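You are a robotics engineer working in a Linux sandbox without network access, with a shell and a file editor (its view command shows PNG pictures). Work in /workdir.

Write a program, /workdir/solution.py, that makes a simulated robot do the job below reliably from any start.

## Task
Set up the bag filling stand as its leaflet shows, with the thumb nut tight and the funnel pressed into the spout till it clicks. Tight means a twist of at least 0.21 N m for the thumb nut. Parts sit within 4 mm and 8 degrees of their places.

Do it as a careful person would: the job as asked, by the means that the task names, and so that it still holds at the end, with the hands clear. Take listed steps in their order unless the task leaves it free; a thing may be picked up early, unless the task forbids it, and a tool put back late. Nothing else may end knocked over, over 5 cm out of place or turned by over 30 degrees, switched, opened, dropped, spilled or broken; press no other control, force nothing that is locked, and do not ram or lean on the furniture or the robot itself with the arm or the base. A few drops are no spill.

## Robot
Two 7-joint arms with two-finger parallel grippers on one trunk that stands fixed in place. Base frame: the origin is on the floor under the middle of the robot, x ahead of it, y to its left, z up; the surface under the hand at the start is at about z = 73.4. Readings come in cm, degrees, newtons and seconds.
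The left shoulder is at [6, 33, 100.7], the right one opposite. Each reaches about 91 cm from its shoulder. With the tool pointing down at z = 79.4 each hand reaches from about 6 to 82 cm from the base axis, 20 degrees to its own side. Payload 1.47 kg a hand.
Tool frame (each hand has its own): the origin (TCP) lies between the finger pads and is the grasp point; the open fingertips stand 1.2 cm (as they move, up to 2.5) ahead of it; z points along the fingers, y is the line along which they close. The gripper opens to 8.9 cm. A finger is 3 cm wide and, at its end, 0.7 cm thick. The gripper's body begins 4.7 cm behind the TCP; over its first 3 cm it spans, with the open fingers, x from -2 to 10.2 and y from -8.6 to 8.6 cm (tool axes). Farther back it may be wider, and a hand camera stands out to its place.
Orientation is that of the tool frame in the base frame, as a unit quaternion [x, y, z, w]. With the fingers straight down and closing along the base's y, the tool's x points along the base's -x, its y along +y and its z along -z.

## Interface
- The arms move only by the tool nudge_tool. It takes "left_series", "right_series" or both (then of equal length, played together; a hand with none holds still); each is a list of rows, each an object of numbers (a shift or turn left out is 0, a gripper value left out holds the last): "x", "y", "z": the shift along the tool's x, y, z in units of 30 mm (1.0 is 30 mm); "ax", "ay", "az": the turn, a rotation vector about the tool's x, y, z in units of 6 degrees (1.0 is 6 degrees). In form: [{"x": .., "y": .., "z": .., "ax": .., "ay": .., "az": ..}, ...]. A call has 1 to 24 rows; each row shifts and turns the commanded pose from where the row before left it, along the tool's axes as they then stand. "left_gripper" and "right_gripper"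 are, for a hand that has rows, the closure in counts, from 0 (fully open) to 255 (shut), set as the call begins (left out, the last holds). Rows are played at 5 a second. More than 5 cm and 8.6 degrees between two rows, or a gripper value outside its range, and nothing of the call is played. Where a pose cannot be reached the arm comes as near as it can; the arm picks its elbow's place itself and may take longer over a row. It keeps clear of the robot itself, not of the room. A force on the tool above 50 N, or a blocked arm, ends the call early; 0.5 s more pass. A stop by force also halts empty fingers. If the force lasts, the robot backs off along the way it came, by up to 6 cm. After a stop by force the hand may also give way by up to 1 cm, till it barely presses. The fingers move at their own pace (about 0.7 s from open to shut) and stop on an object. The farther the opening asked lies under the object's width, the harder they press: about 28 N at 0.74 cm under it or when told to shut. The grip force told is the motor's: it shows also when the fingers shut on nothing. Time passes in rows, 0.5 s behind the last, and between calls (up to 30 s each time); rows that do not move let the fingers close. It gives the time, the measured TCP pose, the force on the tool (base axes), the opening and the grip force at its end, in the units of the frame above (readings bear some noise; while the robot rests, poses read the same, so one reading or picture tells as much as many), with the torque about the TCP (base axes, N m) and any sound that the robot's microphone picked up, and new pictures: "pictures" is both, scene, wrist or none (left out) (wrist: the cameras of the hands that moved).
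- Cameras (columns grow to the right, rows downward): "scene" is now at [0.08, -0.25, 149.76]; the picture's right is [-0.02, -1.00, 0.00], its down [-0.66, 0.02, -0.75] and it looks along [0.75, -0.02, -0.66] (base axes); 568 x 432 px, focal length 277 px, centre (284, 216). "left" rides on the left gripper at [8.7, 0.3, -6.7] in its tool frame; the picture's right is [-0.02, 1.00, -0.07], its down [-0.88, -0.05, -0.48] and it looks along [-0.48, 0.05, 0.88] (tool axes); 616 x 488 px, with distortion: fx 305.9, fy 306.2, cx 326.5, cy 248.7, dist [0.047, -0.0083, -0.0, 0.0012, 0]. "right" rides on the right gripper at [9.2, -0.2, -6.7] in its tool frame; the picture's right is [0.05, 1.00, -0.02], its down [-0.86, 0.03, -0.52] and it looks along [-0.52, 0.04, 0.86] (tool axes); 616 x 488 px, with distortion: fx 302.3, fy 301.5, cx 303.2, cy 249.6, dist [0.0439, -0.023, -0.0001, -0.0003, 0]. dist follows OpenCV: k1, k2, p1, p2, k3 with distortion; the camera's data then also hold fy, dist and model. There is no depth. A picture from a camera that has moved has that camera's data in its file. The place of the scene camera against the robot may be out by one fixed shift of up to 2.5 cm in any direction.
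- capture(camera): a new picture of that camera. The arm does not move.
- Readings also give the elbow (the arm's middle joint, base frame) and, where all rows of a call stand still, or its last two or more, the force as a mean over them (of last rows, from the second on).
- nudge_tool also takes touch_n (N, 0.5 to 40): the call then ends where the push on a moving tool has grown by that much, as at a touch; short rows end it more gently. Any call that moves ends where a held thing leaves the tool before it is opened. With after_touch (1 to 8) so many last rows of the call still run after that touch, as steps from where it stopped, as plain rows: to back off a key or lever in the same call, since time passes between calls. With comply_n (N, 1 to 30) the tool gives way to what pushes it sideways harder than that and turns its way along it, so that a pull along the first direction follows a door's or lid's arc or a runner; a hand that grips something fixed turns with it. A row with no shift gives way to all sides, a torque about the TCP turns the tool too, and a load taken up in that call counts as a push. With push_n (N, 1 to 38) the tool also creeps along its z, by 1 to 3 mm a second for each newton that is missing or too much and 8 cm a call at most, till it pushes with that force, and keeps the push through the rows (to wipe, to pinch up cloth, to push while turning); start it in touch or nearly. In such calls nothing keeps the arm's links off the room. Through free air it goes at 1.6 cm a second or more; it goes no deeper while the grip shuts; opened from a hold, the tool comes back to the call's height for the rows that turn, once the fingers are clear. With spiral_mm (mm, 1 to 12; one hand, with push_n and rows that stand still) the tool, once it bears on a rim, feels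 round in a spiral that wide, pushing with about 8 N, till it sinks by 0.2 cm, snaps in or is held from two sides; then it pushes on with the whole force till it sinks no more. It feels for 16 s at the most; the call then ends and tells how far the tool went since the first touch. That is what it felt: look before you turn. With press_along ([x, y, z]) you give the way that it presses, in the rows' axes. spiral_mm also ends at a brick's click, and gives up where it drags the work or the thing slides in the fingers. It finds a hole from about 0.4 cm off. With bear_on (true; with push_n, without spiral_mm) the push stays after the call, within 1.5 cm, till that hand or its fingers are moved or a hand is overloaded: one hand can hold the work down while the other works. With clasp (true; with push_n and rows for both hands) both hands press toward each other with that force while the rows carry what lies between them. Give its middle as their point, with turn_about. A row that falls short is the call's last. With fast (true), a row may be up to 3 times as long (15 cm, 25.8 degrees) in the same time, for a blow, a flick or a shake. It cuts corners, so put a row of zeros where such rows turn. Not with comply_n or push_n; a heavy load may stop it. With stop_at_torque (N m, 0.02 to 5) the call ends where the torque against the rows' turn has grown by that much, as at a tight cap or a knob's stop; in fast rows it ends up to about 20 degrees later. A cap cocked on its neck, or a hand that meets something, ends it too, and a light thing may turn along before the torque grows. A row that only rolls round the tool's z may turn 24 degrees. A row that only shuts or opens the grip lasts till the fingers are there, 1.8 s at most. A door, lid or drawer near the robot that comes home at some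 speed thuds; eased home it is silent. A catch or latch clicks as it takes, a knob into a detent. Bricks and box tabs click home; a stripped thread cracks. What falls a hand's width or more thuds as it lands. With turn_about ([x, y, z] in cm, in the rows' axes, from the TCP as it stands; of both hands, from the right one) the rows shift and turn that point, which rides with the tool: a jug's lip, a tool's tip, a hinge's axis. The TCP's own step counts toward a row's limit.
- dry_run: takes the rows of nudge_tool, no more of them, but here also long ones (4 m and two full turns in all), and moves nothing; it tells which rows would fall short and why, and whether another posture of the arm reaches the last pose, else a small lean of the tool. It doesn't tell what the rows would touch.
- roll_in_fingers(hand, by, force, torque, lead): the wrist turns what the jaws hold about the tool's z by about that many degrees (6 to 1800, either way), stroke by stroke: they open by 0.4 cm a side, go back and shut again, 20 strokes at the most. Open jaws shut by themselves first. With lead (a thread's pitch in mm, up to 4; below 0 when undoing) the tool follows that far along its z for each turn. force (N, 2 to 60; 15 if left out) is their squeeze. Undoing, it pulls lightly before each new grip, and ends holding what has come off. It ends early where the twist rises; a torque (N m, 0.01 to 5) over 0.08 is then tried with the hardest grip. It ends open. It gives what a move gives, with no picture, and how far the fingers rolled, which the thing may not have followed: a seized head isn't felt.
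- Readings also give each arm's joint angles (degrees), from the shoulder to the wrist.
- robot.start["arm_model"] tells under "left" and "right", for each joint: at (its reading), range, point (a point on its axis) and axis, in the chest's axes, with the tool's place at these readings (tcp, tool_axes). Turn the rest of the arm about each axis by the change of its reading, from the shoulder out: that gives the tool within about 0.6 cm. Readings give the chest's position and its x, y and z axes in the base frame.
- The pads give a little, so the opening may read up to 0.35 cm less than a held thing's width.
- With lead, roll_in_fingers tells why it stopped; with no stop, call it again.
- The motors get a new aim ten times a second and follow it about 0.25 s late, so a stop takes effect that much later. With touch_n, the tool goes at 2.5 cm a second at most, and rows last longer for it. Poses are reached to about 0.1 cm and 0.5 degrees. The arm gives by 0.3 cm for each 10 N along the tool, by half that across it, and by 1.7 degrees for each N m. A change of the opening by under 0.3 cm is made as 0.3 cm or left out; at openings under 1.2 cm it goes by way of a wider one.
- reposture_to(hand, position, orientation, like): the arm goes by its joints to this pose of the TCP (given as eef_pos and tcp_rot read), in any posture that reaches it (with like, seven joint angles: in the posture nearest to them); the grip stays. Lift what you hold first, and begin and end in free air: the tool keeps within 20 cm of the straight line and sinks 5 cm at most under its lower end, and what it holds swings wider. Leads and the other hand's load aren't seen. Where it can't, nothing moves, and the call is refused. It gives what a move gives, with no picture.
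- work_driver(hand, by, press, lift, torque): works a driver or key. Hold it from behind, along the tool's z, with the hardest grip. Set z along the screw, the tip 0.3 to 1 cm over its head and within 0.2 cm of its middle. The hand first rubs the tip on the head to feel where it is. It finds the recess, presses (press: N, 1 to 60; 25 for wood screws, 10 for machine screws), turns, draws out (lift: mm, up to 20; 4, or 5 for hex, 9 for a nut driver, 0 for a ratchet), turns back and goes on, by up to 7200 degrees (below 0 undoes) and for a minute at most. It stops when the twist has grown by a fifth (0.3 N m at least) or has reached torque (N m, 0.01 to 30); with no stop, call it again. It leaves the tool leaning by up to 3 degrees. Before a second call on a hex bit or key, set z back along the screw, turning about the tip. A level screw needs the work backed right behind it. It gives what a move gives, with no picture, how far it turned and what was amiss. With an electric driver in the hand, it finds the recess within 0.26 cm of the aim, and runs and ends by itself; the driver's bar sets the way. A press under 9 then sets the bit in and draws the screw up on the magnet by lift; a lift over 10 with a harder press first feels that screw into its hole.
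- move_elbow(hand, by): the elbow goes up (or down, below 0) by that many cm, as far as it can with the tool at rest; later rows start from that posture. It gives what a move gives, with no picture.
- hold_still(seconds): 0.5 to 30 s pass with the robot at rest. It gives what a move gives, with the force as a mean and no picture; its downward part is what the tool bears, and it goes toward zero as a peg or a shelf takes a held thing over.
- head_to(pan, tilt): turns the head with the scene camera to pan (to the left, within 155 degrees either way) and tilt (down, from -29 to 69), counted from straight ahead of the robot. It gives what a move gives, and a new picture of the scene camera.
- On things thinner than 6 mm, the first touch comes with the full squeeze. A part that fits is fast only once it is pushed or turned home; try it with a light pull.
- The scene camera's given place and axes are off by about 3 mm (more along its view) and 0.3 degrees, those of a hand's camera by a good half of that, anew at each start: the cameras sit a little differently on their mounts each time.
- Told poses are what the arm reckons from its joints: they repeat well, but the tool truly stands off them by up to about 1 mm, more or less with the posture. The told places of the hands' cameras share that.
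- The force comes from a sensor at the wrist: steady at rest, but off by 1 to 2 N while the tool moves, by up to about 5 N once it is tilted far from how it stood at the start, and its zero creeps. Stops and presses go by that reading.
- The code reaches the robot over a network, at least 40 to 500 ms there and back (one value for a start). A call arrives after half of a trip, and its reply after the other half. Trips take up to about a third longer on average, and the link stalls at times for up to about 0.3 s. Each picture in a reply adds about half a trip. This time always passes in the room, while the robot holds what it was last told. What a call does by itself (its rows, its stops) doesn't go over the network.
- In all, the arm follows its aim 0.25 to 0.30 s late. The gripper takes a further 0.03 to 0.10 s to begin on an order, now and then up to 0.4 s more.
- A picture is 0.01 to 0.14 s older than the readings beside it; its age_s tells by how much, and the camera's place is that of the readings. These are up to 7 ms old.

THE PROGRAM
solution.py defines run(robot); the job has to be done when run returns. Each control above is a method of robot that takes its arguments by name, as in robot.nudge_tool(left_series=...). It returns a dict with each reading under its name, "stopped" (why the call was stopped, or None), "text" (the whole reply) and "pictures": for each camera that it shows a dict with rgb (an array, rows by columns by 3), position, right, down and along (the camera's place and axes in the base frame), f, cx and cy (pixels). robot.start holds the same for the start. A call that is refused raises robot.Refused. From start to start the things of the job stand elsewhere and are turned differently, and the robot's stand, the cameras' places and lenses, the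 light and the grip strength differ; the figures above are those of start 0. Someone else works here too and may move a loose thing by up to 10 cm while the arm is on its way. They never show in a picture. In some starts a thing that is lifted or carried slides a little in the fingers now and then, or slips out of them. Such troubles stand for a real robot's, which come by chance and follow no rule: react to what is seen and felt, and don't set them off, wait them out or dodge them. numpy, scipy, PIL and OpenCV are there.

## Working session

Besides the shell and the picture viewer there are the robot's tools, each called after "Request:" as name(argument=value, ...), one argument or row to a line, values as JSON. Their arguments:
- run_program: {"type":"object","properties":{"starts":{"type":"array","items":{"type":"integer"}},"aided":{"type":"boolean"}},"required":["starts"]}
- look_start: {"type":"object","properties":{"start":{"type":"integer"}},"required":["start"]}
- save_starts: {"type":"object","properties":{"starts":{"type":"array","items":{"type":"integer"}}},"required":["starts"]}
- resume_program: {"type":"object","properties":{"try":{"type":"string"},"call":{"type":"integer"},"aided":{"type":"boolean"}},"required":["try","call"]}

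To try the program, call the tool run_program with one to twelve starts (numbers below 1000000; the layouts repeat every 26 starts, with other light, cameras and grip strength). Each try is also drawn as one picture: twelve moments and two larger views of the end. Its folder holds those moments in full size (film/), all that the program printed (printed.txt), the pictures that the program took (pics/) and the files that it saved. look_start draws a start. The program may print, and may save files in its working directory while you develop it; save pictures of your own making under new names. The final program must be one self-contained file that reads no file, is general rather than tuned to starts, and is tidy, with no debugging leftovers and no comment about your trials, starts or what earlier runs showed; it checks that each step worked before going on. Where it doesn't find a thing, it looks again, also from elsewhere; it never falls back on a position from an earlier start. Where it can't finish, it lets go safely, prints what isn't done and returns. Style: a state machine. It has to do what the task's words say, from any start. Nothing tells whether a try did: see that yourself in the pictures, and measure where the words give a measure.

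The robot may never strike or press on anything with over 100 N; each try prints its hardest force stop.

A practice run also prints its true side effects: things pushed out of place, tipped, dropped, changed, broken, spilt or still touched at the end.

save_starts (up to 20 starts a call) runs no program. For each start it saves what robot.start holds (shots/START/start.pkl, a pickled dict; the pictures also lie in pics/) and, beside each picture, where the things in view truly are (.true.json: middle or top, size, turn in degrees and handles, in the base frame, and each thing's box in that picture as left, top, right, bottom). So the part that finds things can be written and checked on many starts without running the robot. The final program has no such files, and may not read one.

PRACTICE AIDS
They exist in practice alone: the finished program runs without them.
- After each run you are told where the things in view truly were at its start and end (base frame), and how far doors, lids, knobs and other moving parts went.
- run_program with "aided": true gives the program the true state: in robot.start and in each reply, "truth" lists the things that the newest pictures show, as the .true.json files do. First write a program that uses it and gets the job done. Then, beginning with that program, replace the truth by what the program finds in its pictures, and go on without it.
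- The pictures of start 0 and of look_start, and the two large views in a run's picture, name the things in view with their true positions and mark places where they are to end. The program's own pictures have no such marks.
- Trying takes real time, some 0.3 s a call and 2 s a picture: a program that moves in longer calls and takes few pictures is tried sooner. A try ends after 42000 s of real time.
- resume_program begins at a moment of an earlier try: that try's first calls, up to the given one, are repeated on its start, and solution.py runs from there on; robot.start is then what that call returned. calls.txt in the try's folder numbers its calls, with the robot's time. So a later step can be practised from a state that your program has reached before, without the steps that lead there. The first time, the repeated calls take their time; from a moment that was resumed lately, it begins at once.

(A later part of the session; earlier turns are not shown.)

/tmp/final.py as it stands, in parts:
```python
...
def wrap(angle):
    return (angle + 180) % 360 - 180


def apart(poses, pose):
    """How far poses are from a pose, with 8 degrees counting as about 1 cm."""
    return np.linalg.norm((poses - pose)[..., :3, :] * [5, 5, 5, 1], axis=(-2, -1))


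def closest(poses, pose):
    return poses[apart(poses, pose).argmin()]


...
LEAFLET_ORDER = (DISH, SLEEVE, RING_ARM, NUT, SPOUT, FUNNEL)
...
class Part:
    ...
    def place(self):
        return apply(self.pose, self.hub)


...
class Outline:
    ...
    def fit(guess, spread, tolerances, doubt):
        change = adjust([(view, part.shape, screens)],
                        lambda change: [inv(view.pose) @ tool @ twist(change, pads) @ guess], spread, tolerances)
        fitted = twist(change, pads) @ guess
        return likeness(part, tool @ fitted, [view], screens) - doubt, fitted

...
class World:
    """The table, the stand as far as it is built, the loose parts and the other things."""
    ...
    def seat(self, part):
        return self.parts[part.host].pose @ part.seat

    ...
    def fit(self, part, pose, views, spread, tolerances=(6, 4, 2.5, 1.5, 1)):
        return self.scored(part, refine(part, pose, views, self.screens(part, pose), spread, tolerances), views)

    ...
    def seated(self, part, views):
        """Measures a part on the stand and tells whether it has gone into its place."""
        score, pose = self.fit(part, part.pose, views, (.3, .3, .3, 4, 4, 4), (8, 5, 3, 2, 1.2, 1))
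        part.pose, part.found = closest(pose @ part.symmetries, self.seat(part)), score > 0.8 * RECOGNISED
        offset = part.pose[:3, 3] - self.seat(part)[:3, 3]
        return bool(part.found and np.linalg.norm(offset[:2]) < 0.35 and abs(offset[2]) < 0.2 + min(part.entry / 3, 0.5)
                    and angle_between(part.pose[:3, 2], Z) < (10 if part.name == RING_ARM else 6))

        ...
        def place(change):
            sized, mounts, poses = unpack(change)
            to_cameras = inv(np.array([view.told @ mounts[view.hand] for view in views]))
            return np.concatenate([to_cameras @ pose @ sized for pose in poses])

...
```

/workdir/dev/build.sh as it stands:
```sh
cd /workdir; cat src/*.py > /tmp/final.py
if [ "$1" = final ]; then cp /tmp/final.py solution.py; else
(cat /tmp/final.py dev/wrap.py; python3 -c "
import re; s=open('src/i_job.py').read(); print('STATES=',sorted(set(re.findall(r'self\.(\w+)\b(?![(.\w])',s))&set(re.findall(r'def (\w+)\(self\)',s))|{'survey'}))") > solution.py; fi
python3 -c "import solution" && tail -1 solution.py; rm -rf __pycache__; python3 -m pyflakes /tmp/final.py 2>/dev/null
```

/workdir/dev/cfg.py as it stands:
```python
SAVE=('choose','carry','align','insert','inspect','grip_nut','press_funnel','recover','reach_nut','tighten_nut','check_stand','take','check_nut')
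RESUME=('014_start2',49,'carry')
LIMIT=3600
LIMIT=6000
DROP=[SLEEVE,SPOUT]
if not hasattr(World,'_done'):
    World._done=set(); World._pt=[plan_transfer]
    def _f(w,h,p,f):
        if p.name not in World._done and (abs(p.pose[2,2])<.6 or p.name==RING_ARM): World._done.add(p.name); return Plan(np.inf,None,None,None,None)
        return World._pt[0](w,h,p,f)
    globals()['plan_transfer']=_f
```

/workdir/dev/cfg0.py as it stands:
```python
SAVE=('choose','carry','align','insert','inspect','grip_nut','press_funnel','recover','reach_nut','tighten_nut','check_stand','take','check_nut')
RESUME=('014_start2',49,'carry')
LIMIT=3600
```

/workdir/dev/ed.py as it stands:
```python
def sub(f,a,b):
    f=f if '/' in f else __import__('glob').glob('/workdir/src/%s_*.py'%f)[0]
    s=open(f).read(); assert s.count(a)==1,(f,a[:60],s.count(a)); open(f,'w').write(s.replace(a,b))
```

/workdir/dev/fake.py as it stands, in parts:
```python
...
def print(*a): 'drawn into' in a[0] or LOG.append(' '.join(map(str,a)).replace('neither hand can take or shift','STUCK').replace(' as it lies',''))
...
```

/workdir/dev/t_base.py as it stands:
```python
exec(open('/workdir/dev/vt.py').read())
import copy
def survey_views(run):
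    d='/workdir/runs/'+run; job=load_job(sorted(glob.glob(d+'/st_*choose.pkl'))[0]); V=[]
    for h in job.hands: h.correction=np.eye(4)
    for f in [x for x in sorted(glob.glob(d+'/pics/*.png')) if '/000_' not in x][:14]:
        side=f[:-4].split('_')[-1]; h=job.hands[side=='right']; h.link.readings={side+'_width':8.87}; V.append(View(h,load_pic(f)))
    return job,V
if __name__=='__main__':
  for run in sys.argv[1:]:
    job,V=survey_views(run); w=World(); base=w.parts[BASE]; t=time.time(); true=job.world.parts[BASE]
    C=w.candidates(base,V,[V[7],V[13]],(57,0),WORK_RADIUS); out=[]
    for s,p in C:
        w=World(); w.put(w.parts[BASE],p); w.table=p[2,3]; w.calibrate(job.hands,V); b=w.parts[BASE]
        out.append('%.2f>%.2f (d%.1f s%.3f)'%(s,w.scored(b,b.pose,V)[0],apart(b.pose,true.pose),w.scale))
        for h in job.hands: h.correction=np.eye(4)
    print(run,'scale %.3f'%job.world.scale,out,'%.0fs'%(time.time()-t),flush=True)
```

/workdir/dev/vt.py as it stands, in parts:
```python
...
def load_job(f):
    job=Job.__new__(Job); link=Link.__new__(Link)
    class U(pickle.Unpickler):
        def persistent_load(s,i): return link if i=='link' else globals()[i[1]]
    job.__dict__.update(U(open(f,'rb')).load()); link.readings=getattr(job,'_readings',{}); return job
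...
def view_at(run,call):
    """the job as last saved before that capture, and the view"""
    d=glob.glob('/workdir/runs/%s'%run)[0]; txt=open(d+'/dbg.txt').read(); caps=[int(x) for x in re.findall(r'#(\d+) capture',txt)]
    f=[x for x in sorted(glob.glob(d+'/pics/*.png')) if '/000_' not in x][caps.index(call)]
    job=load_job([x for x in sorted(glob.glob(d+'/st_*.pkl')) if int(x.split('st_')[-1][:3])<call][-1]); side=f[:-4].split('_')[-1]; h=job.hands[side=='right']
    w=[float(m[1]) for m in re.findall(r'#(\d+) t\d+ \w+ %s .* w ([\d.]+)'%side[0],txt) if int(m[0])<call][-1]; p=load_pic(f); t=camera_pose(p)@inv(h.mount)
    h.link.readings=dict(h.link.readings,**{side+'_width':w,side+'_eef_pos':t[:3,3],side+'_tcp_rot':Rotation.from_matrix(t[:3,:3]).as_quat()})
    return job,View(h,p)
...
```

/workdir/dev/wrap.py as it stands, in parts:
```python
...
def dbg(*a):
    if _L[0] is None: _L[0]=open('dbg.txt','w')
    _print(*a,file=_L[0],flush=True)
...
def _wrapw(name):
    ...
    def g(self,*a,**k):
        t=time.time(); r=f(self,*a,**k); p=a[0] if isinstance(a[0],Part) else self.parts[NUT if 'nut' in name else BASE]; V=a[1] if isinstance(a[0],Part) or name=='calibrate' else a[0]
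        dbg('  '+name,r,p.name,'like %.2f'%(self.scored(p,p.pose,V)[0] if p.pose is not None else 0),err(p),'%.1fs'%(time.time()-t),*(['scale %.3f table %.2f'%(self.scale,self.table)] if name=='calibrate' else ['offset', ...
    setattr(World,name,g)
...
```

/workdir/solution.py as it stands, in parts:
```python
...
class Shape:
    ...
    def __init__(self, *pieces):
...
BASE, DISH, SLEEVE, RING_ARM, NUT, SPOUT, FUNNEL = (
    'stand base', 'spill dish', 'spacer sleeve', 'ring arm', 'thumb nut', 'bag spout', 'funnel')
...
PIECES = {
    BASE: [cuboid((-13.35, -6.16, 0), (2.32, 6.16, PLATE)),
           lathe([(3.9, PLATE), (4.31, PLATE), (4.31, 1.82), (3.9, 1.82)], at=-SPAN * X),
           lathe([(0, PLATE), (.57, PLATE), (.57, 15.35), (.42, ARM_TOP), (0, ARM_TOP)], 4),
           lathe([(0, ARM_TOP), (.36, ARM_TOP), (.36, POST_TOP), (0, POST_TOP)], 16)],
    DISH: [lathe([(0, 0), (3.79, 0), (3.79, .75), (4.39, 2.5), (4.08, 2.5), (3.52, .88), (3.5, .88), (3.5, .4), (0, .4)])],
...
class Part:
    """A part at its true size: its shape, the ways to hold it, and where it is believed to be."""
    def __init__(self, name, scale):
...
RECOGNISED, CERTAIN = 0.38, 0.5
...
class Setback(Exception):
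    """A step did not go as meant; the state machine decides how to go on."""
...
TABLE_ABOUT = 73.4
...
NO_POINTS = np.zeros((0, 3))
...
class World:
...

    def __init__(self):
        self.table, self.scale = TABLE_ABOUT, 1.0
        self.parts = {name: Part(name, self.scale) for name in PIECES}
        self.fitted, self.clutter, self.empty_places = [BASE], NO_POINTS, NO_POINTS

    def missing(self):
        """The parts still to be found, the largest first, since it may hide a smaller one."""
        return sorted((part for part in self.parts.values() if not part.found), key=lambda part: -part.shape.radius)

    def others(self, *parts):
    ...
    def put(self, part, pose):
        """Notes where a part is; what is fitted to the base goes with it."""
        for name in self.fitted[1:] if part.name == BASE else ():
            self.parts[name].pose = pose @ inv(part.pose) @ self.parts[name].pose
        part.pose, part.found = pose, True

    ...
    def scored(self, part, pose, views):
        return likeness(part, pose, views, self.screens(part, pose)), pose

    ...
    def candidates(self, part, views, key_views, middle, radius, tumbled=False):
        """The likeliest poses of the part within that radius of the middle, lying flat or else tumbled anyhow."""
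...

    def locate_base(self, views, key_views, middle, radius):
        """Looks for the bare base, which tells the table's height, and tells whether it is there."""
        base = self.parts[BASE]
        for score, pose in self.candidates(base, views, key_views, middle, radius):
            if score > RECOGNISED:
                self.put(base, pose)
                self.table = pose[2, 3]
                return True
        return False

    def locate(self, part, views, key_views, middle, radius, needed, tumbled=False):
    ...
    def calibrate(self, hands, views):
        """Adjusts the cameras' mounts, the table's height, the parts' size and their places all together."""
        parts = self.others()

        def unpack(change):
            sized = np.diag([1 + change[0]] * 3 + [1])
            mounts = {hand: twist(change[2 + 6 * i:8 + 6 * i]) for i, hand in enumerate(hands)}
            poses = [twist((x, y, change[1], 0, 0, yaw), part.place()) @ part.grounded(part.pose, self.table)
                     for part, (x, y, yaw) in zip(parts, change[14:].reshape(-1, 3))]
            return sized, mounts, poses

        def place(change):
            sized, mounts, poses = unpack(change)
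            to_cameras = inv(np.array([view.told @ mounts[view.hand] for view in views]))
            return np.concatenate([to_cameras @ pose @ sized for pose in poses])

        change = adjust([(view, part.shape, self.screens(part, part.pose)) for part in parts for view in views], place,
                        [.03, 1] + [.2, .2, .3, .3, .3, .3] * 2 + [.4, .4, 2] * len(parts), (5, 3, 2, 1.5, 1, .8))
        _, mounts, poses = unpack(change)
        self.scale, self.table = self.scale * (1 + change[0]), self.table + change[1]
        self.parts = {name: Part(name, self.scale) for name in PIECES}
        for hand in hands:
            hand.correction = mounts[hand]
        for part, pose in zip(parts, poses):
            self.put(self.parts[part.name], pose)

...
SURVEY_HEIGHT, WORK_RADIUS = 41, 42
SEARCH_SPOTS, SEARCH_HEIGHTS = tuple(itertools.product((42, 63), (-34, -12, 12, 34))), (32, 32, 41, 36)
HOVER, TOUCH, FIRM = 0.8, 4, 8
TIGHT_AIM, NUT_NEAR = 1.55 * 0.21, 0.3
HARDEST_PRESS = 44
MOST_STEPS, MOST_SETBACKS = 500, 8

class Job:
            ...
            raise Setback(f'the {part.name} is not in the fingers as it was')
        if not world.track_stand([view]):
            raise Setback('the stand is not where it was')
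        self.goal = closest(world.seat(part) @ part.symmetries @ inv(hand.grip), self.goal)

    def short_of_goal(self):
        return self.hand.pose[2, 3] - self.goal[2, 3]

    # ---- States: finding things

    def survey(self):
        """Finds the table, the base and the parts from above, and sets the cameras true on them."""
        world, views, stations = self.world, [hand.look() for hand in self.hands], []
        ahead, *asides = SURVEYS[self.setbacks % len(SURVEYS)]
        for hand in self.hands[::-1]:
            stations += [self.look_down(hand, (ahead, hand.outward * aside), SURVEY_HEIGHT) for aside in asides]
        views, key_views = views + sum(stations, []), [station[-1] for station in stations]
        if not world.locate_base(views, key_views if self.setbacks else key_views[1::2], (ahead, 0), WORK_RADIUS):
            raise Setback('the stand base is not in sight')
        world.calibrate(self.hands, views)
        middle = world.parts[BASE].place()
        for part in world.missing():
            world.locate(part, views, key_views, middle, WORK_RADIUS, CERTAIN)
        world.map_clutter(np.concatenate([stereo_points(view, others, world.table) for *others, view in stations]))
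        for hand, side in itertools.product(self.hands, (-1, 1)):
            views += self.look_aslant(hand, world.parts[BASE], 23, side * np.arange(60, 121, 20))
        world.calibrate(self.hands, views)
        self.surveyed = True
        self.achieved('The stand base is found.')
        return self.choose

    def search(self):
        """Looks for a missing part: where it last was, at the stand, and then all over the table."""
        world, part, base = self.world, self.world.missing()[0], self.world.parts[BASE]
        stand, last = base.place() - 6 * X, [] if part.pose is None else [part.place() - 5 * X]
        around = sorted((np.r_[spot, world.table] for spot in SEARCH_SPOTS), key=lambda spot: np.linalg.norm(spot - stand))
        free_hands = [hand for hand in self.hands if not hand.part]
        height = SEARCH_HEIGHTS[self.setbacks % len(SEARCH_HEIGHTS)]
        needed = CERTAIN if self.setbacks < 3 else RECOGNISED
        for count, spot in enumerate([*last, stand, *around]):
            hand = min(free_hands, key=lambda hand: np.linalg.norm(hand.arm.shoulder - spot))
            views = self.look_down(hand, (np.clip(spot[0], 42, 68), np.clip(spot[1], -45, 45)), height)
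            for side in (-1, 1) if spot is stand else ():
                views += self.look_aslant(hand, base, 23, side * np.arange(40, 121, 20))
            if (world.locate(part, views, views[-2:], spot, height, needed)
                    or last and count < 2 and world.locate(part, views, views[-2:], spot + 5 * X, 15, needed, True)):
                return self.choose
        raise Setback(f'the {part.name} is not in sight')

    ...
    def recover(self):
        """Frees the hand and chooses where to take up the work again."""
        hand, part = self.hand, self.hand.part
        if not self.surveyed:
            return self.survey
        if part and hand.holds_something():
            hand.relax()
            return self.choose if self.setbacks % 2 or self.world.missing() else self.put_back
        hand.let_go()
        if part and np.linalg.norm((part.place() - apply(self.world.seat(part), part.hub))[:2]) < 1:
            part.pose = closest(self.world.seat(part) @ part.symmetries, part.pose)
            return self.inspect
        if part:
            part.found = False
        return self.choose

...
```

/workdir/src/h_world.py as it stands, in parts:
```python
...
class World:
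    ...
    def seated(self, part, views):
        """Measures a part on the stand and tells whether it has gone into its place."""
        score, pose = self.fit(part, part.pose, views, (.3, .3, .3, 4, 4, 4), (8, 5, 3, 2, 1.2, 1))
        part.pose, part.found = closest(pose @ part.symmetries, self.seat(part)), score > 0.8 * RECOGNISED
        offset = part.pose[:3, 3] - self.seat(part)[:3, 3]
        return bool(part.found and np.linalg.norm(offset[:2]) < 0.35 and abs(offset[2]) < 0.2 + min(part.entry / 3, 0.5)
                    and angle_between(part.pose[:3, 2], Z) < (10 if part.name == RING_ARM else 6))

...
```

```bash
cd /workdir && cp runs/035_start23/solution.py dev/final_v2.py && grep -c "development wrapper" dev/final_v2.py; 
for d in runs/0[23]*; do [ -f $d/dbg.txt ] && grep -m1 "^  calibrate" $d/dbg.txt | sed 's/.*like \([0-9.]*\).*/\1/' | sed "s|$| $(basename $d)|"; done | sort -n | awk '{print}' | head -12 | tr '\n' ';'; echo
cat > /tmp/e.py <<'EOF'
exec(open('/workdir/dev/ed.py').read())
sub('h','''    def __init__(self):
        self.table, self.scale = TABLE_ABOUT, 1.0
        self.parts = {name: Part(name, self.scale) for name in PIECES}
        self.fitted, self.clutter, self.empty_places = [BASE], NO_POINTS, NO_POINTS
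''','''    def __init__(self):
        self.fitted, self.clutter, self.empty_places = [BASE], NO_POINTS, NO_POINTS
        self.start_afresh(TABLE_ABOUT, 1.0)

    def start_afresh(self, table, scale):
        """Takes that height for the table and that size for the parts, of which none is found as yet."""
        self.table, self.scale = table, scale
        self.parts = {name: Part(name, scale) for name in PIECES}
''')
sub('h','''    def locate_base(self, views, key_views, middle, radius):
        """Looks for the bare base, which tells the table's height, and tells whether it is there."""
        base = self.parts[BASE]
        for score, pose in self.candidates(base, views, key_views, middle, radius):
            if score > RECOGNISED:
                self.put(base, pose)
                self.table = pose[2, 3]
                return True
        return False
''','''    def locate_base(self, hands, views, key_views, middle, radius, needed):
        """Looks for the bare base, sets the cameras and the table's height true on it, and tells whether it is there."""
        for _, pose in self.candidates(self.parts[BASE], views, key_views, middle, radius):
            self.start_afresh(pose[2, 3], self.scale)
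            self.put(self.parts[BASE], pose)
            self.calibrate(hands, views)
            if self.scored(self.parts[BASE], self.parts[BASE].pose, views)[0] > needed:
                return True
            self.start_afresh(TABLE_ABOUT, 1.0)
            for hand in hands:
                hand.correction = np.eye(4)
        return False
''')
sub('h','''        self.scale, self.table = self.scale * (1 + change[0]), self.table + change[1]
        self.parts = {name: Part(name, self.scale) for name in PIECES}
''','''        self.start_afresh(self.table + change[1], self.scale * (1 + change[0]))
''')
sub('i','''        if not world.locate_base(views, key_views if self.setbacks else key_views[1::2], (ahead, 0), WORK_RADIUS):
            raise Setback('the stand base is not in sight')
        world.calibrate(self.hands, views)
''','''        searched = key_views if self.setbacks else key_views[1::2]
        if not world.locate_base(self.hands, views, searched, (ahead, 0), WORK_RADIUS, self.likeness_needed()):
            raise Setback('the stand base is not in sight')
''')
sub('i','''        height = SEARCH_HEIGHTS[self.setbacks % len(SEARCH_HEIGHTS)]
        needed = CERTAIN if self.setbacks < 3 else RECOGNISED
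''','''        height, needed = SEARCH_HEIGHTS[self.setbacks % len(SEARCH_HEIGHTS)], self.likeness_needed()
''')
sub('i','''    # ---- States: finding things
''','''    def likeness_needed(self):
        """How well a thing has to show to count as found; less once it has been looked for several times."""
        return CERTAIN if self.setbacks < 3 else RECOGNISED

    # ---- States: finding things
''')
sub('i','''part.hub))[:2]) < 1:
''','''part.hub))[:2]) < OVER_SEAT:
''')
sub('i','''HOVER, TOUCH, FIRM = 0.8, 4, 8
''','''HOVER, OVER_SEAT = 0.8, 6
TOUCH, FIRM, HARDEST_PRESS = 4, 8, 44
''')
sub('i','''HARDEST_PRESS = 44
MOST''','''MOST''')
EOF
python3 /tmp/e.py && grep -n "OVER_SEAT\|HARDEST" src/*.py; awk 'length>122{print FILENAME": "FNR": "length}' src/*.py
```

```text
0
0.46 033_start16;0.46 034_start16;0.57 038_start65;0.62 029_start112;0.62 036_start50;0.63 022_start38;0.63 024_start59;0.63 036_start77;0.63 038_start28;0.64 022_start32;0.64 022_start52;0.64 022_start55;
src/i_job.py:8:HOVER, OVER_SEAT = 0.8, 6
src/i_job.py:9:TOUCH, FIRM, HARDEST_PRESS = 4, 8, 44
src/i_job.py:391:            if not self.link.heard('snap', 'click') and hand.force[2] < HARDEST_PRESS and apart(hand.pose, pose) < 2:
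src/i_job.py:427:        if part and np.linalg.norm((part.place() - apply(self.world.seat(part), part.hub))[:2]) < OVER_SEAT:
src/c_parts.py: 21: 123
src/c_parts.py: 100: 124
src/h_world.py: 211: 123
src/h_world.py: 328: 125
src/i_job.py: 160: 123
```

```bash
cd /workdir && cat dev/vt.py; ls runs/036_start46/st_* | head -30 | xargs -n1 basename | tr '\n' ' '; ls runs/036_start46/pics | head -50 | tr '\n' ' '; sed -n 1,60p src/c_parts.py
```

```text
import sys, time, glob; sys.path.insert(0,'/workdir/dev')
for f in sorted(glob.glob('/workdir/src/*.py')): exec(compile(open(f).read(),f,'exec'))
from data import *; from mont import mont
np.set_printoptions(precision=2,suppress=True,linewidth=170)
TN={BASE:'filling stand base',FUNNEL:'filling funnel'}
NOQ=np.zeros((0,4,3))
class FakeHand:
    def __init__(s,side,mount): s.side=side; s.mount=mount; s.correction=np.eye(4); s.opening=8.87
    def boxes(s,o=None): return gripper_boxes(s.opening,s.mount[:3,3])
def views_of(L):
    H={}; V=[]
    for e in L:
        h=H.setdefault(e['side'],FakeHand(e['side'],inv(e['tool'])@camera_pose(e['pic']))); h.opening=e['opening']; h.pose=e['tool']
        v=View(h,e['pic']); v.tag=e['tag']; v.truth=e.get('truth'); V.append(v)
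    return H,V
def truth_of(L):
    T={}
    for e in L: T.update(e['truth'])
    b=T[TN[BASE]]; s=(b['size'][2]/17+b['size'][1]/15.7+b['size'][0]/12.4)/3
    table=np.mean([T[TN.get(n,n)]['centre'][2]-T[TN.get(n,n)]['size'][2]/2 for n in PIECES if TN.get(n,n) in T and T[TN.get(n,n)]['tilt']==0])
    return T,s,table
def true_pose(T,p):
    o=T[TN.get(p.name,p.name)]; return shift(o['centre'])@turn(Z*(o['yaw']+{BASE:90,RING_ARM:90,NUT:18}.get(p.name,0)))@shift(-p.shape.middle)
def bgr(v):
    rgb=np.exp(v.tones@np.linalg.inv(LIGHT_RED_YELLOW.T))-0.2
    return (255*np.clip(rgb/2.2,0,1)**0.75).astype(np.uint8)[:,:,::-1].copy()
def overlay(v,shape,pose,size=400,screens=NOQ,pad=8,centre=None,rad=None):
    o=Outline(v,shape,inv(v.pose)@pose,screens,3); uv=o.pixels
    if not len(uv): return np.zeros((size,size,3),np.uint8)
    lo,hi=uv.min(0),uv.max(0); c=(lo+hi)/2; r=(hi-lo).max()/2+pad
    if centre is not None: c=v.pixels(apply(inv(v.pose)@pose,centre)); r=rad
    k=size/2/r; M=np.array([[k,0,size/2-k*c[0]],[0,k,size/2-k*c[1]]])
    im=cv2.warpAffine(bgr(v),M,(size,size),flags=cv2.INTER_CUBIC)
    for q,s in zip(uv@M[:,:2].T+M[:,2],o.match(0,1.0)[1]): cv2.circle(im,(int(q[0]*8),int(q[1]*8)),8,(0,int(255*s),int(255*(1-s))),-1,cv2.LINE_AA,3)
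    return im
def nudge(p): return shift(p[:3])@turn(p[3:6])
def load_job(f):
    job=Job.__new__(Job); link=Link.__new__(Link)
    class U(pickle.Unpickler):
        def persistent_load(s,i): return link if i=='link' else globals()[i[1]]
    job.__dict__.update(U(open(f,'rb')).load()); link.readings=getattr(job,'_readings',{}); return job
import re
def view_at(run,call):
    """the job as last saved before that capture, and the view"""
    d=glob.glob('/workdir/runs/%s'%run)[0]; txt=open(d+'/dbg.txt').read(); caps=[int(x) for x in re.findall(r'#(\d+) capture',txt)]
    f=[x for x in sorted(glob.glob(d+'/pics/*.png')) if '/000_' not in x][caps.index(call)]
    job=load_job([x for x in sorted(glob.glob(d+'/st_*.pkl')) if int(x.split('st_')[-1][:3])<call][-1]); side=f[:-4].split('_')[-1]; h=job.hands[side=='right']
    w=[float(m[1]) for m in re.findall(r'#(\d+) t\d+ \w+ %s .* w ([\d.]+)'%side[0],txt) if int(m[0])<call][-1]; p=load_pic(f); t=camera_pose(p)@inv(h.mount)
    h.link.readings=dict(h.link.readings,**{side+'_width':w,side+'_eef_pos':t[:3,3],side+'_tcp_rot':Rotation.from_matrix(t[:3,:3]).as_quat()})
    return job,View(h,p)
def full(job,v,names):
    im=bgr(v); w=job.world
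    for n in names:
        p=w.parts[n]; o=Outline(v,p.shape,inv(v.pose)@p.pose,w.screens(p,p.pose),3); print(n,'share %.2f len %.0f like %.2f'%(o.share,o.weights.sum(),w.scored(p,p.pose,[v])[0]))
        for q,s in zip(o.pixels,o.match(0,1.0)[1]): cv2.circle(im,(int(q[0]*8),int(q[1]*8)),6,(0,int(255*s),int(255*(1-s))),-1,cv2.LINE_AA,3)
    return im
st_044_choose.pkl st_048_choose.pkl st_050_choose.pkl st_054_take.pkl st_057_carry.pkl st_059_align.pkl st_062_insert.pkl st_065_inspect.pkl st_068_choose.pkl st_072_take.pkl st_076_carry.pkl st_078_align.pkl st_081_insert.pkl st_086_inspect.pkl st_089_choose.pkl st_093_take.pkl st_096_carry.pkl st_098_align.pkl st_103_insert.pkl st_114_inspect.pkl st_117_choose.pkl st_121_take.pkl st_128_carry.pkl st_130_align.pkl st_133_insert.pkl st_136_inspect.pkl st_139_choose.pkl st_139_reach_nut.pkl st_140_grip_nut.pkl st_146_grip_nut.pkl 000_left.json 000_left.png 000_right.json 000_right.png 000_scene.json 000_scene.png 001_left.json 001_left.png 002_right.json 002_right.png 008_right.json 008_right.png 012_right.json 012_right.png 014_right.json 014_right.png 017_right.json 017_right.png 019_right.json 019_right.png 023_right.json 023_right.png 027_left.json 027_left.png 029_left.json 029_left.png 033_left.json 033_left.png 035_left.json 035_left.png 037_left.json 037_left.png 040_left.json 040_left.png 043_left.json 043_left.png 047_left.json 047_left.png 053_right.json 053_right.png 057_right.json 057_right.png 060_right.json 060_right.png 062_right.json 062_right.png 065_right.json 065_right.png 067_right.json 067_right.png # ----------------------------------------------------------------------------
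# The stand and its parts. Each stands on its origin with z up. The base's
# origin is under the post, and its ring lies toward -x.
# ----------------------------------------------------------------------------

BASE, DISH, SLEEVE, RING_ARM, NUT, SPOUT, FUNNEL = (
    'stand base', 'spill dish', 'spacer sleeve', 'ring arm', 'thumb nut', 'bag spout', 'funnel')
LEAFLET_ORDER = (DISH, SLEEVE, RING_ARM, NUT, SPOUT, FUNNEL)
SWINGING = (RING_ARM, SPOUT, FUNNEL)

SPAN, PLATE, POST_TOP = 7.89, 1.15, 16.92
SLEEVE_LENGTH, ARM_HEIGHT, NUT_HEIGHT, SPOUT_HEIGHT, SPOUT_TUBE, FUNNEL_NECK = 12.87, 1.5, 1.4, 6.25, 4.7, 1.4
NUT_LEAD_IN, THREAD_PITCH = 0.44, 0.125
ARM_TOP = PLATE + SLEEVE_LENGTH + ARM_HEIGHT

PIECES = {
    BASE: [cuboid((-13.35, -6.16, 0), (2.32, 6.16, PLATE)),
           lathe([(3.9, PLATE), (4.31, PLATE), (4.31, 1.82), (3.9, 1.82)], at=-SPAN * X),
           lathe([(0, PLATE), (.57, PLATE), (.57, 15.35), (.42, ARM_TOP), (0, ARM_TOP)], 4),
           lathe([(0, ARM_TOP), (.36, ARM_TOP), (.36, POST_TOP), (0, POST_TOP)], 16)],
    DISH: [lathe([(0, 0), (3.79, 0), (3.79, .75), (4.39, 2.5), (4.08, 2.5), (3.52, .88), (3.5, .88), (3.5, .4), (0, .4)])],
    SLEEVE: [lathe([(.89, 0), (1.26, 0), (1.26, SLEEVE_LENGTH), (.89, SLEEVE_LENGTH)], 32)],
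    RING_ARM: [lathe([(1.86, 0), (2.65, 0), (2.65, ARM_HEIGHT), (1.86, ARM_HEIGHT)], at=-SPAN * X),
               cuboid((-5.4, -1.03, 0), (-1.53, 1.03, ARM_HEIGHT)),
               lathe([(.64, 0), (1.53, 0), (1.53, ARM_HEIGHT), (.64, ARM_HEIGHT)], 4)],
    NUT: [lathe([(.41, 0), (.83, 0), (.83, .21), (1.34, .21), (1.46, .39), (1.46, 1.2), (1.34, 1.39), (.83, 1.39),
                 (.83, NUT_HEIGHT), (.41, NUT_HEIGHT)], 10)],
    SPOUT: [lathe([(1.4, 0), (1.59, 0), (1.75, .45), (1.75, SPOUT_TUBE), (2.28, SPOUT_TUBE), (2.28, SPOUT_HEIGHT),
                   (1.52, SPOUT_HEIGHT)], 32)],
    FUNNEL: [lathe([(1.2, 0), (1.39, 0), (1.39, FUNNEL_NECK), (1.98, FUNNEL_NECK), (1.98, 2.44), (1.5, 2.44),
                    (5.09, 6.22), (5.14, 7.66), (4.88, 7.66), (4.88, 6.27), (1.17, 2.46)])],
}

# A hue (None for grey), how far it may stray, the share of the part that shows it, and how light a grey may be.
Paint = collections.namedtuple('Paint', 'hue stray share lightest', defaults=(None, 0, 1, np.inf))
GREY, BLACK = Paint(), Paint(lightest=0)
PAINT = {BASE: GREY, DISH: Paint(5, 30, .85), SLEEVE: BLACK, RING_ARM: Paint(-120, 35, .85),
         NUT: Paint(77, 25, .25), SPOUT: GREY, FUNNEL: Paint(33, 28, .85)}

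# The ways in which each part can lie on the table, as turns about x and then y. The first is upright.
RESTS = {BASE: [(0, 0)], DISH: [(0, 0), (180, 0)], SLEEVE: [(0, 0), (90, 0)], RING_ARM: [(0, 0), (90, 6.8)],
         NUT: [(0, 0), (0, 90), (180, 0)], SPOUT: [(0, 0), (83, 0), (180, 0)], FUNNEL: [(0, 0), (59, 0), (180, 0)]}

# How a part that is not to be had upright is put down: on its side, or so that it sinks upright by itself.
HALFWAY = {DISH: (74, 0), RING_ARM: (45, 0), NUT: (85, 0), FUNNEL: (78, 0)}

# The part that each one goes onto, its place there, and how far above that place the two first meet.
SEATS = {
    BASE: (None, (0, 0, 0), 0),
    DISH: (BASE, (-SPAN, 0, PLATE + .05), 0.65),
    SLEEVE: (BASE, (0, 0, PLATE + .05), POST_TOP - PLATE),
    RING_ARM: (BASE, (0, 0, ARM_TOP - ARM_HEIGHT + .05), POST_TOP - ARM_TOP + ARM_HEIGHT),
    NUT: (BASE, (0, 0, POST_TOP - NUT_LEAD_IN), NUT_LEAD_IN),
    SPOUT: (RING_ARM, (-SPAN, 0, ARM_HEIGHT - SPOUT_TUBE), SPOUT_TUBE),
    FUNNEL: (SPOUT, (0, 0, SPOUT_HEIGHT - FUNNEL_NECK), FUNNEL_NECK),
}

# point: what the finger ends reach, closing along x. width: what lies between the pads. pitch: how far the hand
# may lean about that line. turn: how the pinch is turned from upright. fits: whether the part can be fitted so.
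# asides: how far steeply leaning fingers may stay short of the point.
```

```bash
cd /workdir && cat > dev/t_empty.py <<'EOF'
exec(open('/workdir/dev/vt.py').read())
res={}
for run in sys.argv[1:]:
    txt=open('/workdir/runs/%s/dbg.txt'%run).read()
    for m in re.finditer(r'STATE (inspect|check_nut) call (\d+).*?STATE (\w+) call (\d+)',txt,re.S):
        if m[3]!='choose': continue
        caps=[int(x) for x in re.findall(r'#(\d+) capture',m[0])]
        try: V=[view_at(run,c)[1] for c in caps]
        except Exception as e: continue
        job=load_job('/workdir/runs/%s/st_%03d_choose.pkl'%(run,int(m[4]))); w=job.world
        here=w.parts[w.fitted[-1]]; res.setdefault((here.name,'there'),[]).append(round(w.scored(here,here.pose,V)[0],2))
        waiting=[n for n in LEAFLET_ORDER if n not in w.fitted]
        if not waiting: continue
        p=w.parts[waiting[0]]; p.pose=w.seat(p); ok=w.seated(p,V)
        res.setdefault((p.name,'empty'),[]).append(round(w.scored(p,p.pose,V)[0],2)+(10 if ok else 0))
for k,v in sorted(res.items()): print(k,len(v),sorted(v)[:5] if k[1]=='there' else sorted(v)[-8:])
EOF
export OMP_NUM_THREADS=1 OPENBLAS_NUM_THREADS=1
(timeout 500 python3 dev/t_empty.py $(ls runs | grep '^036_') > /tmp/a.txt 2>&1 & timeout 500 python3 dev/t_empty.py $(ls runs | grep '^029_\|^038_') > /tmp/b.txt 2>&1; wait); cat /tmp/a.txt /tmp/b.txt | cut -c1-200
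```

```text
('bag spout', 'empty') 24 [0.21, 0.22, 0.22, 0.24, 0.25, 0.26, 0.26, 10.32]
('bag spout', 'there') 12 [0.61, 0.61, 0.62, 0.67, 0.67]
('funnel', 'empty') 12 [0.01, 0.02, 0.02, 0.02, 0.02, 0.02, 0.02, 0.03]
('funnel', 'there') 11 [0.64, 0.65, 0.66, 0.69, 0.7]
('ring arm', 'empty') 12 [0.0, 0.0, 0.0, 0.01, 0.01, 0.02, 0.03, 0.04]
('ring arm', 'there') 12 [0.59, 0.6, 0.61, 0.62, 0.62]
('spacer sleeve', 'empty') 12 [0.05, 0.07, 0.09, 0.16, 0.17, 0.18, 0.21, 0.22]
('spacer sleeve', 'there') 12 [0.61, 0.63, 0.64, 0.65, 0.65]
('spill dish', 'there') 12 [0.58, 0.58, 0.61, 0.65, 0.65]
('thumb nut', 'empty') 12 [0.0, 0.0, 0.0, 0.0, 0.0, 0.0, 0.0, 0.03]
('thumb nut', 'there') 24 [0.64, 0.66, 0.69, 0.7, 0.71]
('bag spout', 'empty') 36 [0.22, 0.22, 0.23, 0.23, 0.25, 0.25, 0.26, 0.26]
('bag spout', 'there') 16 [0.67, 0.68, 0.68, 0.69, 0.69]
('funnel', 'empty') 16 [0.02, 0.02, 0.02, 0.02, 0.02, 0.03, 0.03, 0.03]
('funnel', 'there') 16 [0.6, 0.66, 0.67, 0.67, 0.69]
('ring arm', 'empty') 18 [0.01, 0.01, 0.01, 0.01, 0.01, 0.01, 0.02, 0.03]
('ring arm', 'there') 18 [0.61, 0.61, 0.63, 0.64, 0.64]
('spacer sleeve', 'empty') 18 [0.08, 0.08, 0.08, 0.11, 0.12, 0.13, 0.14, 0.17]
('spacer sleeve', 'there') 18 [0.6, 0.61, 0.65, 0.66, 0.67]
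('spill dish', 'there') 18 [0.55, 0.55, 0.59, 0.62, 0.63]
('thumb nut', 'empty') 18 [0.0, 0.0, 0.0, 0.0, 0.0, 0.0, 0.0, 0.0]
('thumb nut', 'there') 36 [0.62, 0.66, 0.68, 0.71, 0.72]
```

```bash
cd /workdir && grep -H "^  seated" runs/02[2-9]*/dbg.txt runs/03*/dbg.txt | sed 's/runs\/\([^/]*\)\/dbg.txt:  seated \([A-Za-z]*\) \(.*\) like \([0-9.]*\).*/\4 \2 \3 \1/' | sort -n | head -24; grep -h "^  seated" runs/02[2-9]*/dbg.txt runs/03*/dbg.txt | wc -l; echo; grep -H "^  track_nut" runs/02[2-9]*/dbg.txt runs/03*/dbg.txt | sed 's/runs\/\([^/]*\)\/dbg.txt:  track_nut \([A-Za-z]*\) \(.*\) like \([0-9.]*\).*/\4 \2 \3 \1/' | sort -n | head -8
```

```text
0.01 False funnel 031_start105
0.03 False funnel 024_start57
0.03 False ring arm 024_start61
0.19 False spill dish 024_start58
0.34 False bag spout 024_start61
0.45 True funnel 029_start106
0.47 True funnel 038_start70
0.48 True funnel 022_start56
0.48 True funnel 027_start84
0.48 True funnel 038_start29
0.49 True funnel 029_start111
0.49 True funnel 036_start46
0.49 True spill dish 022_start29
0.50 True funnel 022_start30
0.50 True funnel 022_start54
0.51 True funnel 022_start29
0.52 True funnel 027_start80
0.52 True funnel 036_start129
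0.54 True funnel 027_start85
0.54 True funnel 029_start108
0.54 True spill dish 038_start29
0.55 True funnel 024_start59
0.55 True funnel 027_start64
0.55 True funnel 027_start83
568

0.62 True thumb nut 038_start29
0.64 True thumb nut 036_start47
0.65 True thumb nut 024_start57
0.65 True thumb nut 024_start60
0.65 True thumb nut 034_start16
0.65 True thumb nut 036_start129
0.66 True thumb nut 029_start112
0.66 True thumb nut 033_start16
```

```bash
cd /workdir && cat > /tmp/e.py <<'EOF'
exec(open('/workdir/dev/ed.py').read())
sub('h','''        """Measures a part on the stand and tells whether it has gone into its place."""
        score, pose = self.fit(part, part.pose, views, (.3, .3, .3, 4, 4, 4), (8, 5, 3, 2, 1.2, 1))
        part.pose, part.found = closest(pose @ part.symmetries, self.seat(part)), score > 0.8 * RECOGNISED
''','''        """Measures a part on the stand and tells whether it is in its place. One that is new there must show better."""
        score, pose = self.fit(part, part.pose, views, (.3, .3, .3, 4, 4, 4), (8, 5, 3, 2, 1.2, 1))
        part.pose = closest(pose @ part.symmetries, self.seat(part))
        part.found = score > RECOGNISED * (0.8 if part.name in self.fitted else 1.1)
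''')
sub('/workdir/dev/wrap.py',"name=='calibrate' else a[0]\n","name in('calibrate','locate_base') else a[0]\n")
EOF
python3 /tmp/e.py
cat > dev/t_base2.py <<'EOF'
exec(open('/workdir/dev/t_base.py').read().split("if __name__")[0])
for run in sys.argv[1:]:
    job,V=survey_views(run); w=World(); t=time.time(); true=job.world.parts[BASE]
    ok=w.locate_base(job.hands,V,[V[7],V[13]],(57,0),WORK_RADIUS,CERTAIN); b=w.parts[BASE]
    print(run,ok,'%.2f d%.2f scale %.3f/%.3f table %.2f/%.2f'%(w.scored(b,b.pose,V)[0],apart(b.pose,true.pose),w.scale,job.world.scale,w.table,job.world.table) if ok else '','%.0fs'%(time.time()-t),flush=True)
EOF
export OMP_NUM_THREADS=1 OPENBLAS_NUM_THREADS=1
(timeout 550 python3 dev/t_base2.py 038_start65 036_start50 036_start46 > /tmp/a.txt 2>&1 & timeout 550 python3 dev/t_base2.py 036_start77 038_start28 036_start129 > /tmp/b.txt 2>&1; wait); cat /tmp/a.txt /tmp/b.txt | cut -c1-200
cp dev/cfg0.py dev/cfg.py; echo "RESUME=('038_start65',285,'recover')" >> dev/cfg.py; sh dev/build.sh | cut -c1-100
```

```text
038_start65 True 0.61 d0.06 scale 1.049/1.049 table 73.15/73.12 86s
036_start50 True 0.62 d0.12 scale 0.996/0.996 table 72.38/72.47 97s
036_start46 True 0.68 d0.15 scale 1.046/1.045 table 73.05/73.15 110s
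036_start77 True 0.63 d0.18 scale 1.016/1.016 table 71.80/71.97 111s
038_start28 True 0.63 d0.06 scale 0.998/0.999 table 72.27/72.22 110s
036_start129 True 0.64 d0.25 scale 1.015/1.016 table 72.24/72.01 96s
STATES= ['align', 'approach', 'carry', 'check_nut', 'check_stand', 'choose', 'drag', 'grip_nut', 'in
```

Request:
resume_program(
  try="038_start65",
  call=285,
  aided=true,
)

```text
start 65: the program ran to its end; ended at 1313 s after 415 calls; force stops 13, the hardest at 62 N; side effects: none; picture: runs/039_start65/film.png
truly, at the start (base frame, cm): spill dish middle [79.0, -1.0, 74.5], turned 16.0 degrees; spacer sleeve middle [64.4, -3.9, 79.9], turned -115.0 degrees; ring arm middle [73.3, 11.3, 74.0], turned 110.0 degrees; bag spout middle [50.4, -8.7, 76.5], turned 82.0 degrees; thumb nut middle [75.6, -27.7, 73.9], turned -103.0 degrees; filling funnel middle [61.0, -37.9, 76.5], turned -87.0 degrees; filling stand base middle [66.7, -17.8, 82.1], turned -47.0 degrees; burnt bar middle [50.8, -51.4, 75.0], turned -92.0 degrees; bar rest middle [50.8, -51.4, 73.8], turned -92.0 degrees
truly, at the end (base frame, cm): spill dish middle [64.7, -18.4, 75.8], turned -4.0 degrees; spacer sleeve middle [71.3, -13.5, 81.2], turned -110.0 degrees; ring arm middle [67.6, -16.3, 88.8], turned -52.0 degrees; bag spout middle [45.2, -7.8, 76.5], turned 157.0 degrees; thumb nut middle [71.3, -13.4, 90.3], turned 117.0 degrees; filling funnel middle [45.2, -7.8, 82.4], turned 146.0 degrees; burnt bar middle [50.8, -51.4, 75.0], turned -92.0 degrees; bar rest middle [50.8, -51.4, 73.8], turned -92.0 degrees; sealer press arm middle [63.2, -85.2, 100.6], turned to 100.0 degrees (shut 0.0, open 100.0); scrap tray middle [43.1, -82.2, 74.3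], turned -119.0 degrees; new bar middle [66.8, -63.8, 80.6], turned -100.0 degrees; terminal nut middle [68.6, -53.3, 81.9], turned -100.0 degrees; terminal nut middle [65.0, -74.4, 81.9], turned -100.0 degrees; bag sealer middle [65.9, -67.6, 79.4], turned -100.0 degrees
truly, parts that move: sealer press arm turns from 0 (shut) to 100 (open) degrees: 100 at the start, 100 to 100 on the way, 100 at the end
The bag spout is in its place.
The funnel is in its place.
The funnel has clicked into the spout.
Setback: the funnel is no longer in its place.
The funnel is in its place.
Setback: the funnel did not click.
Setback: the funnel does not keep still over its place.
Setback: the funnel is not in the fingers as it was.
Setback: the funnel is not in the fingers as it was.
Setback: the funnel is not in the fingers as it was.
The funnel is in its place.
Setback: the funnel did not click.
Setback: the funnel is not in the fingers as it was.
Setback: the funnel is not in sight.
Not done: the funnel is not in its place; the funnel has not clicked.
```

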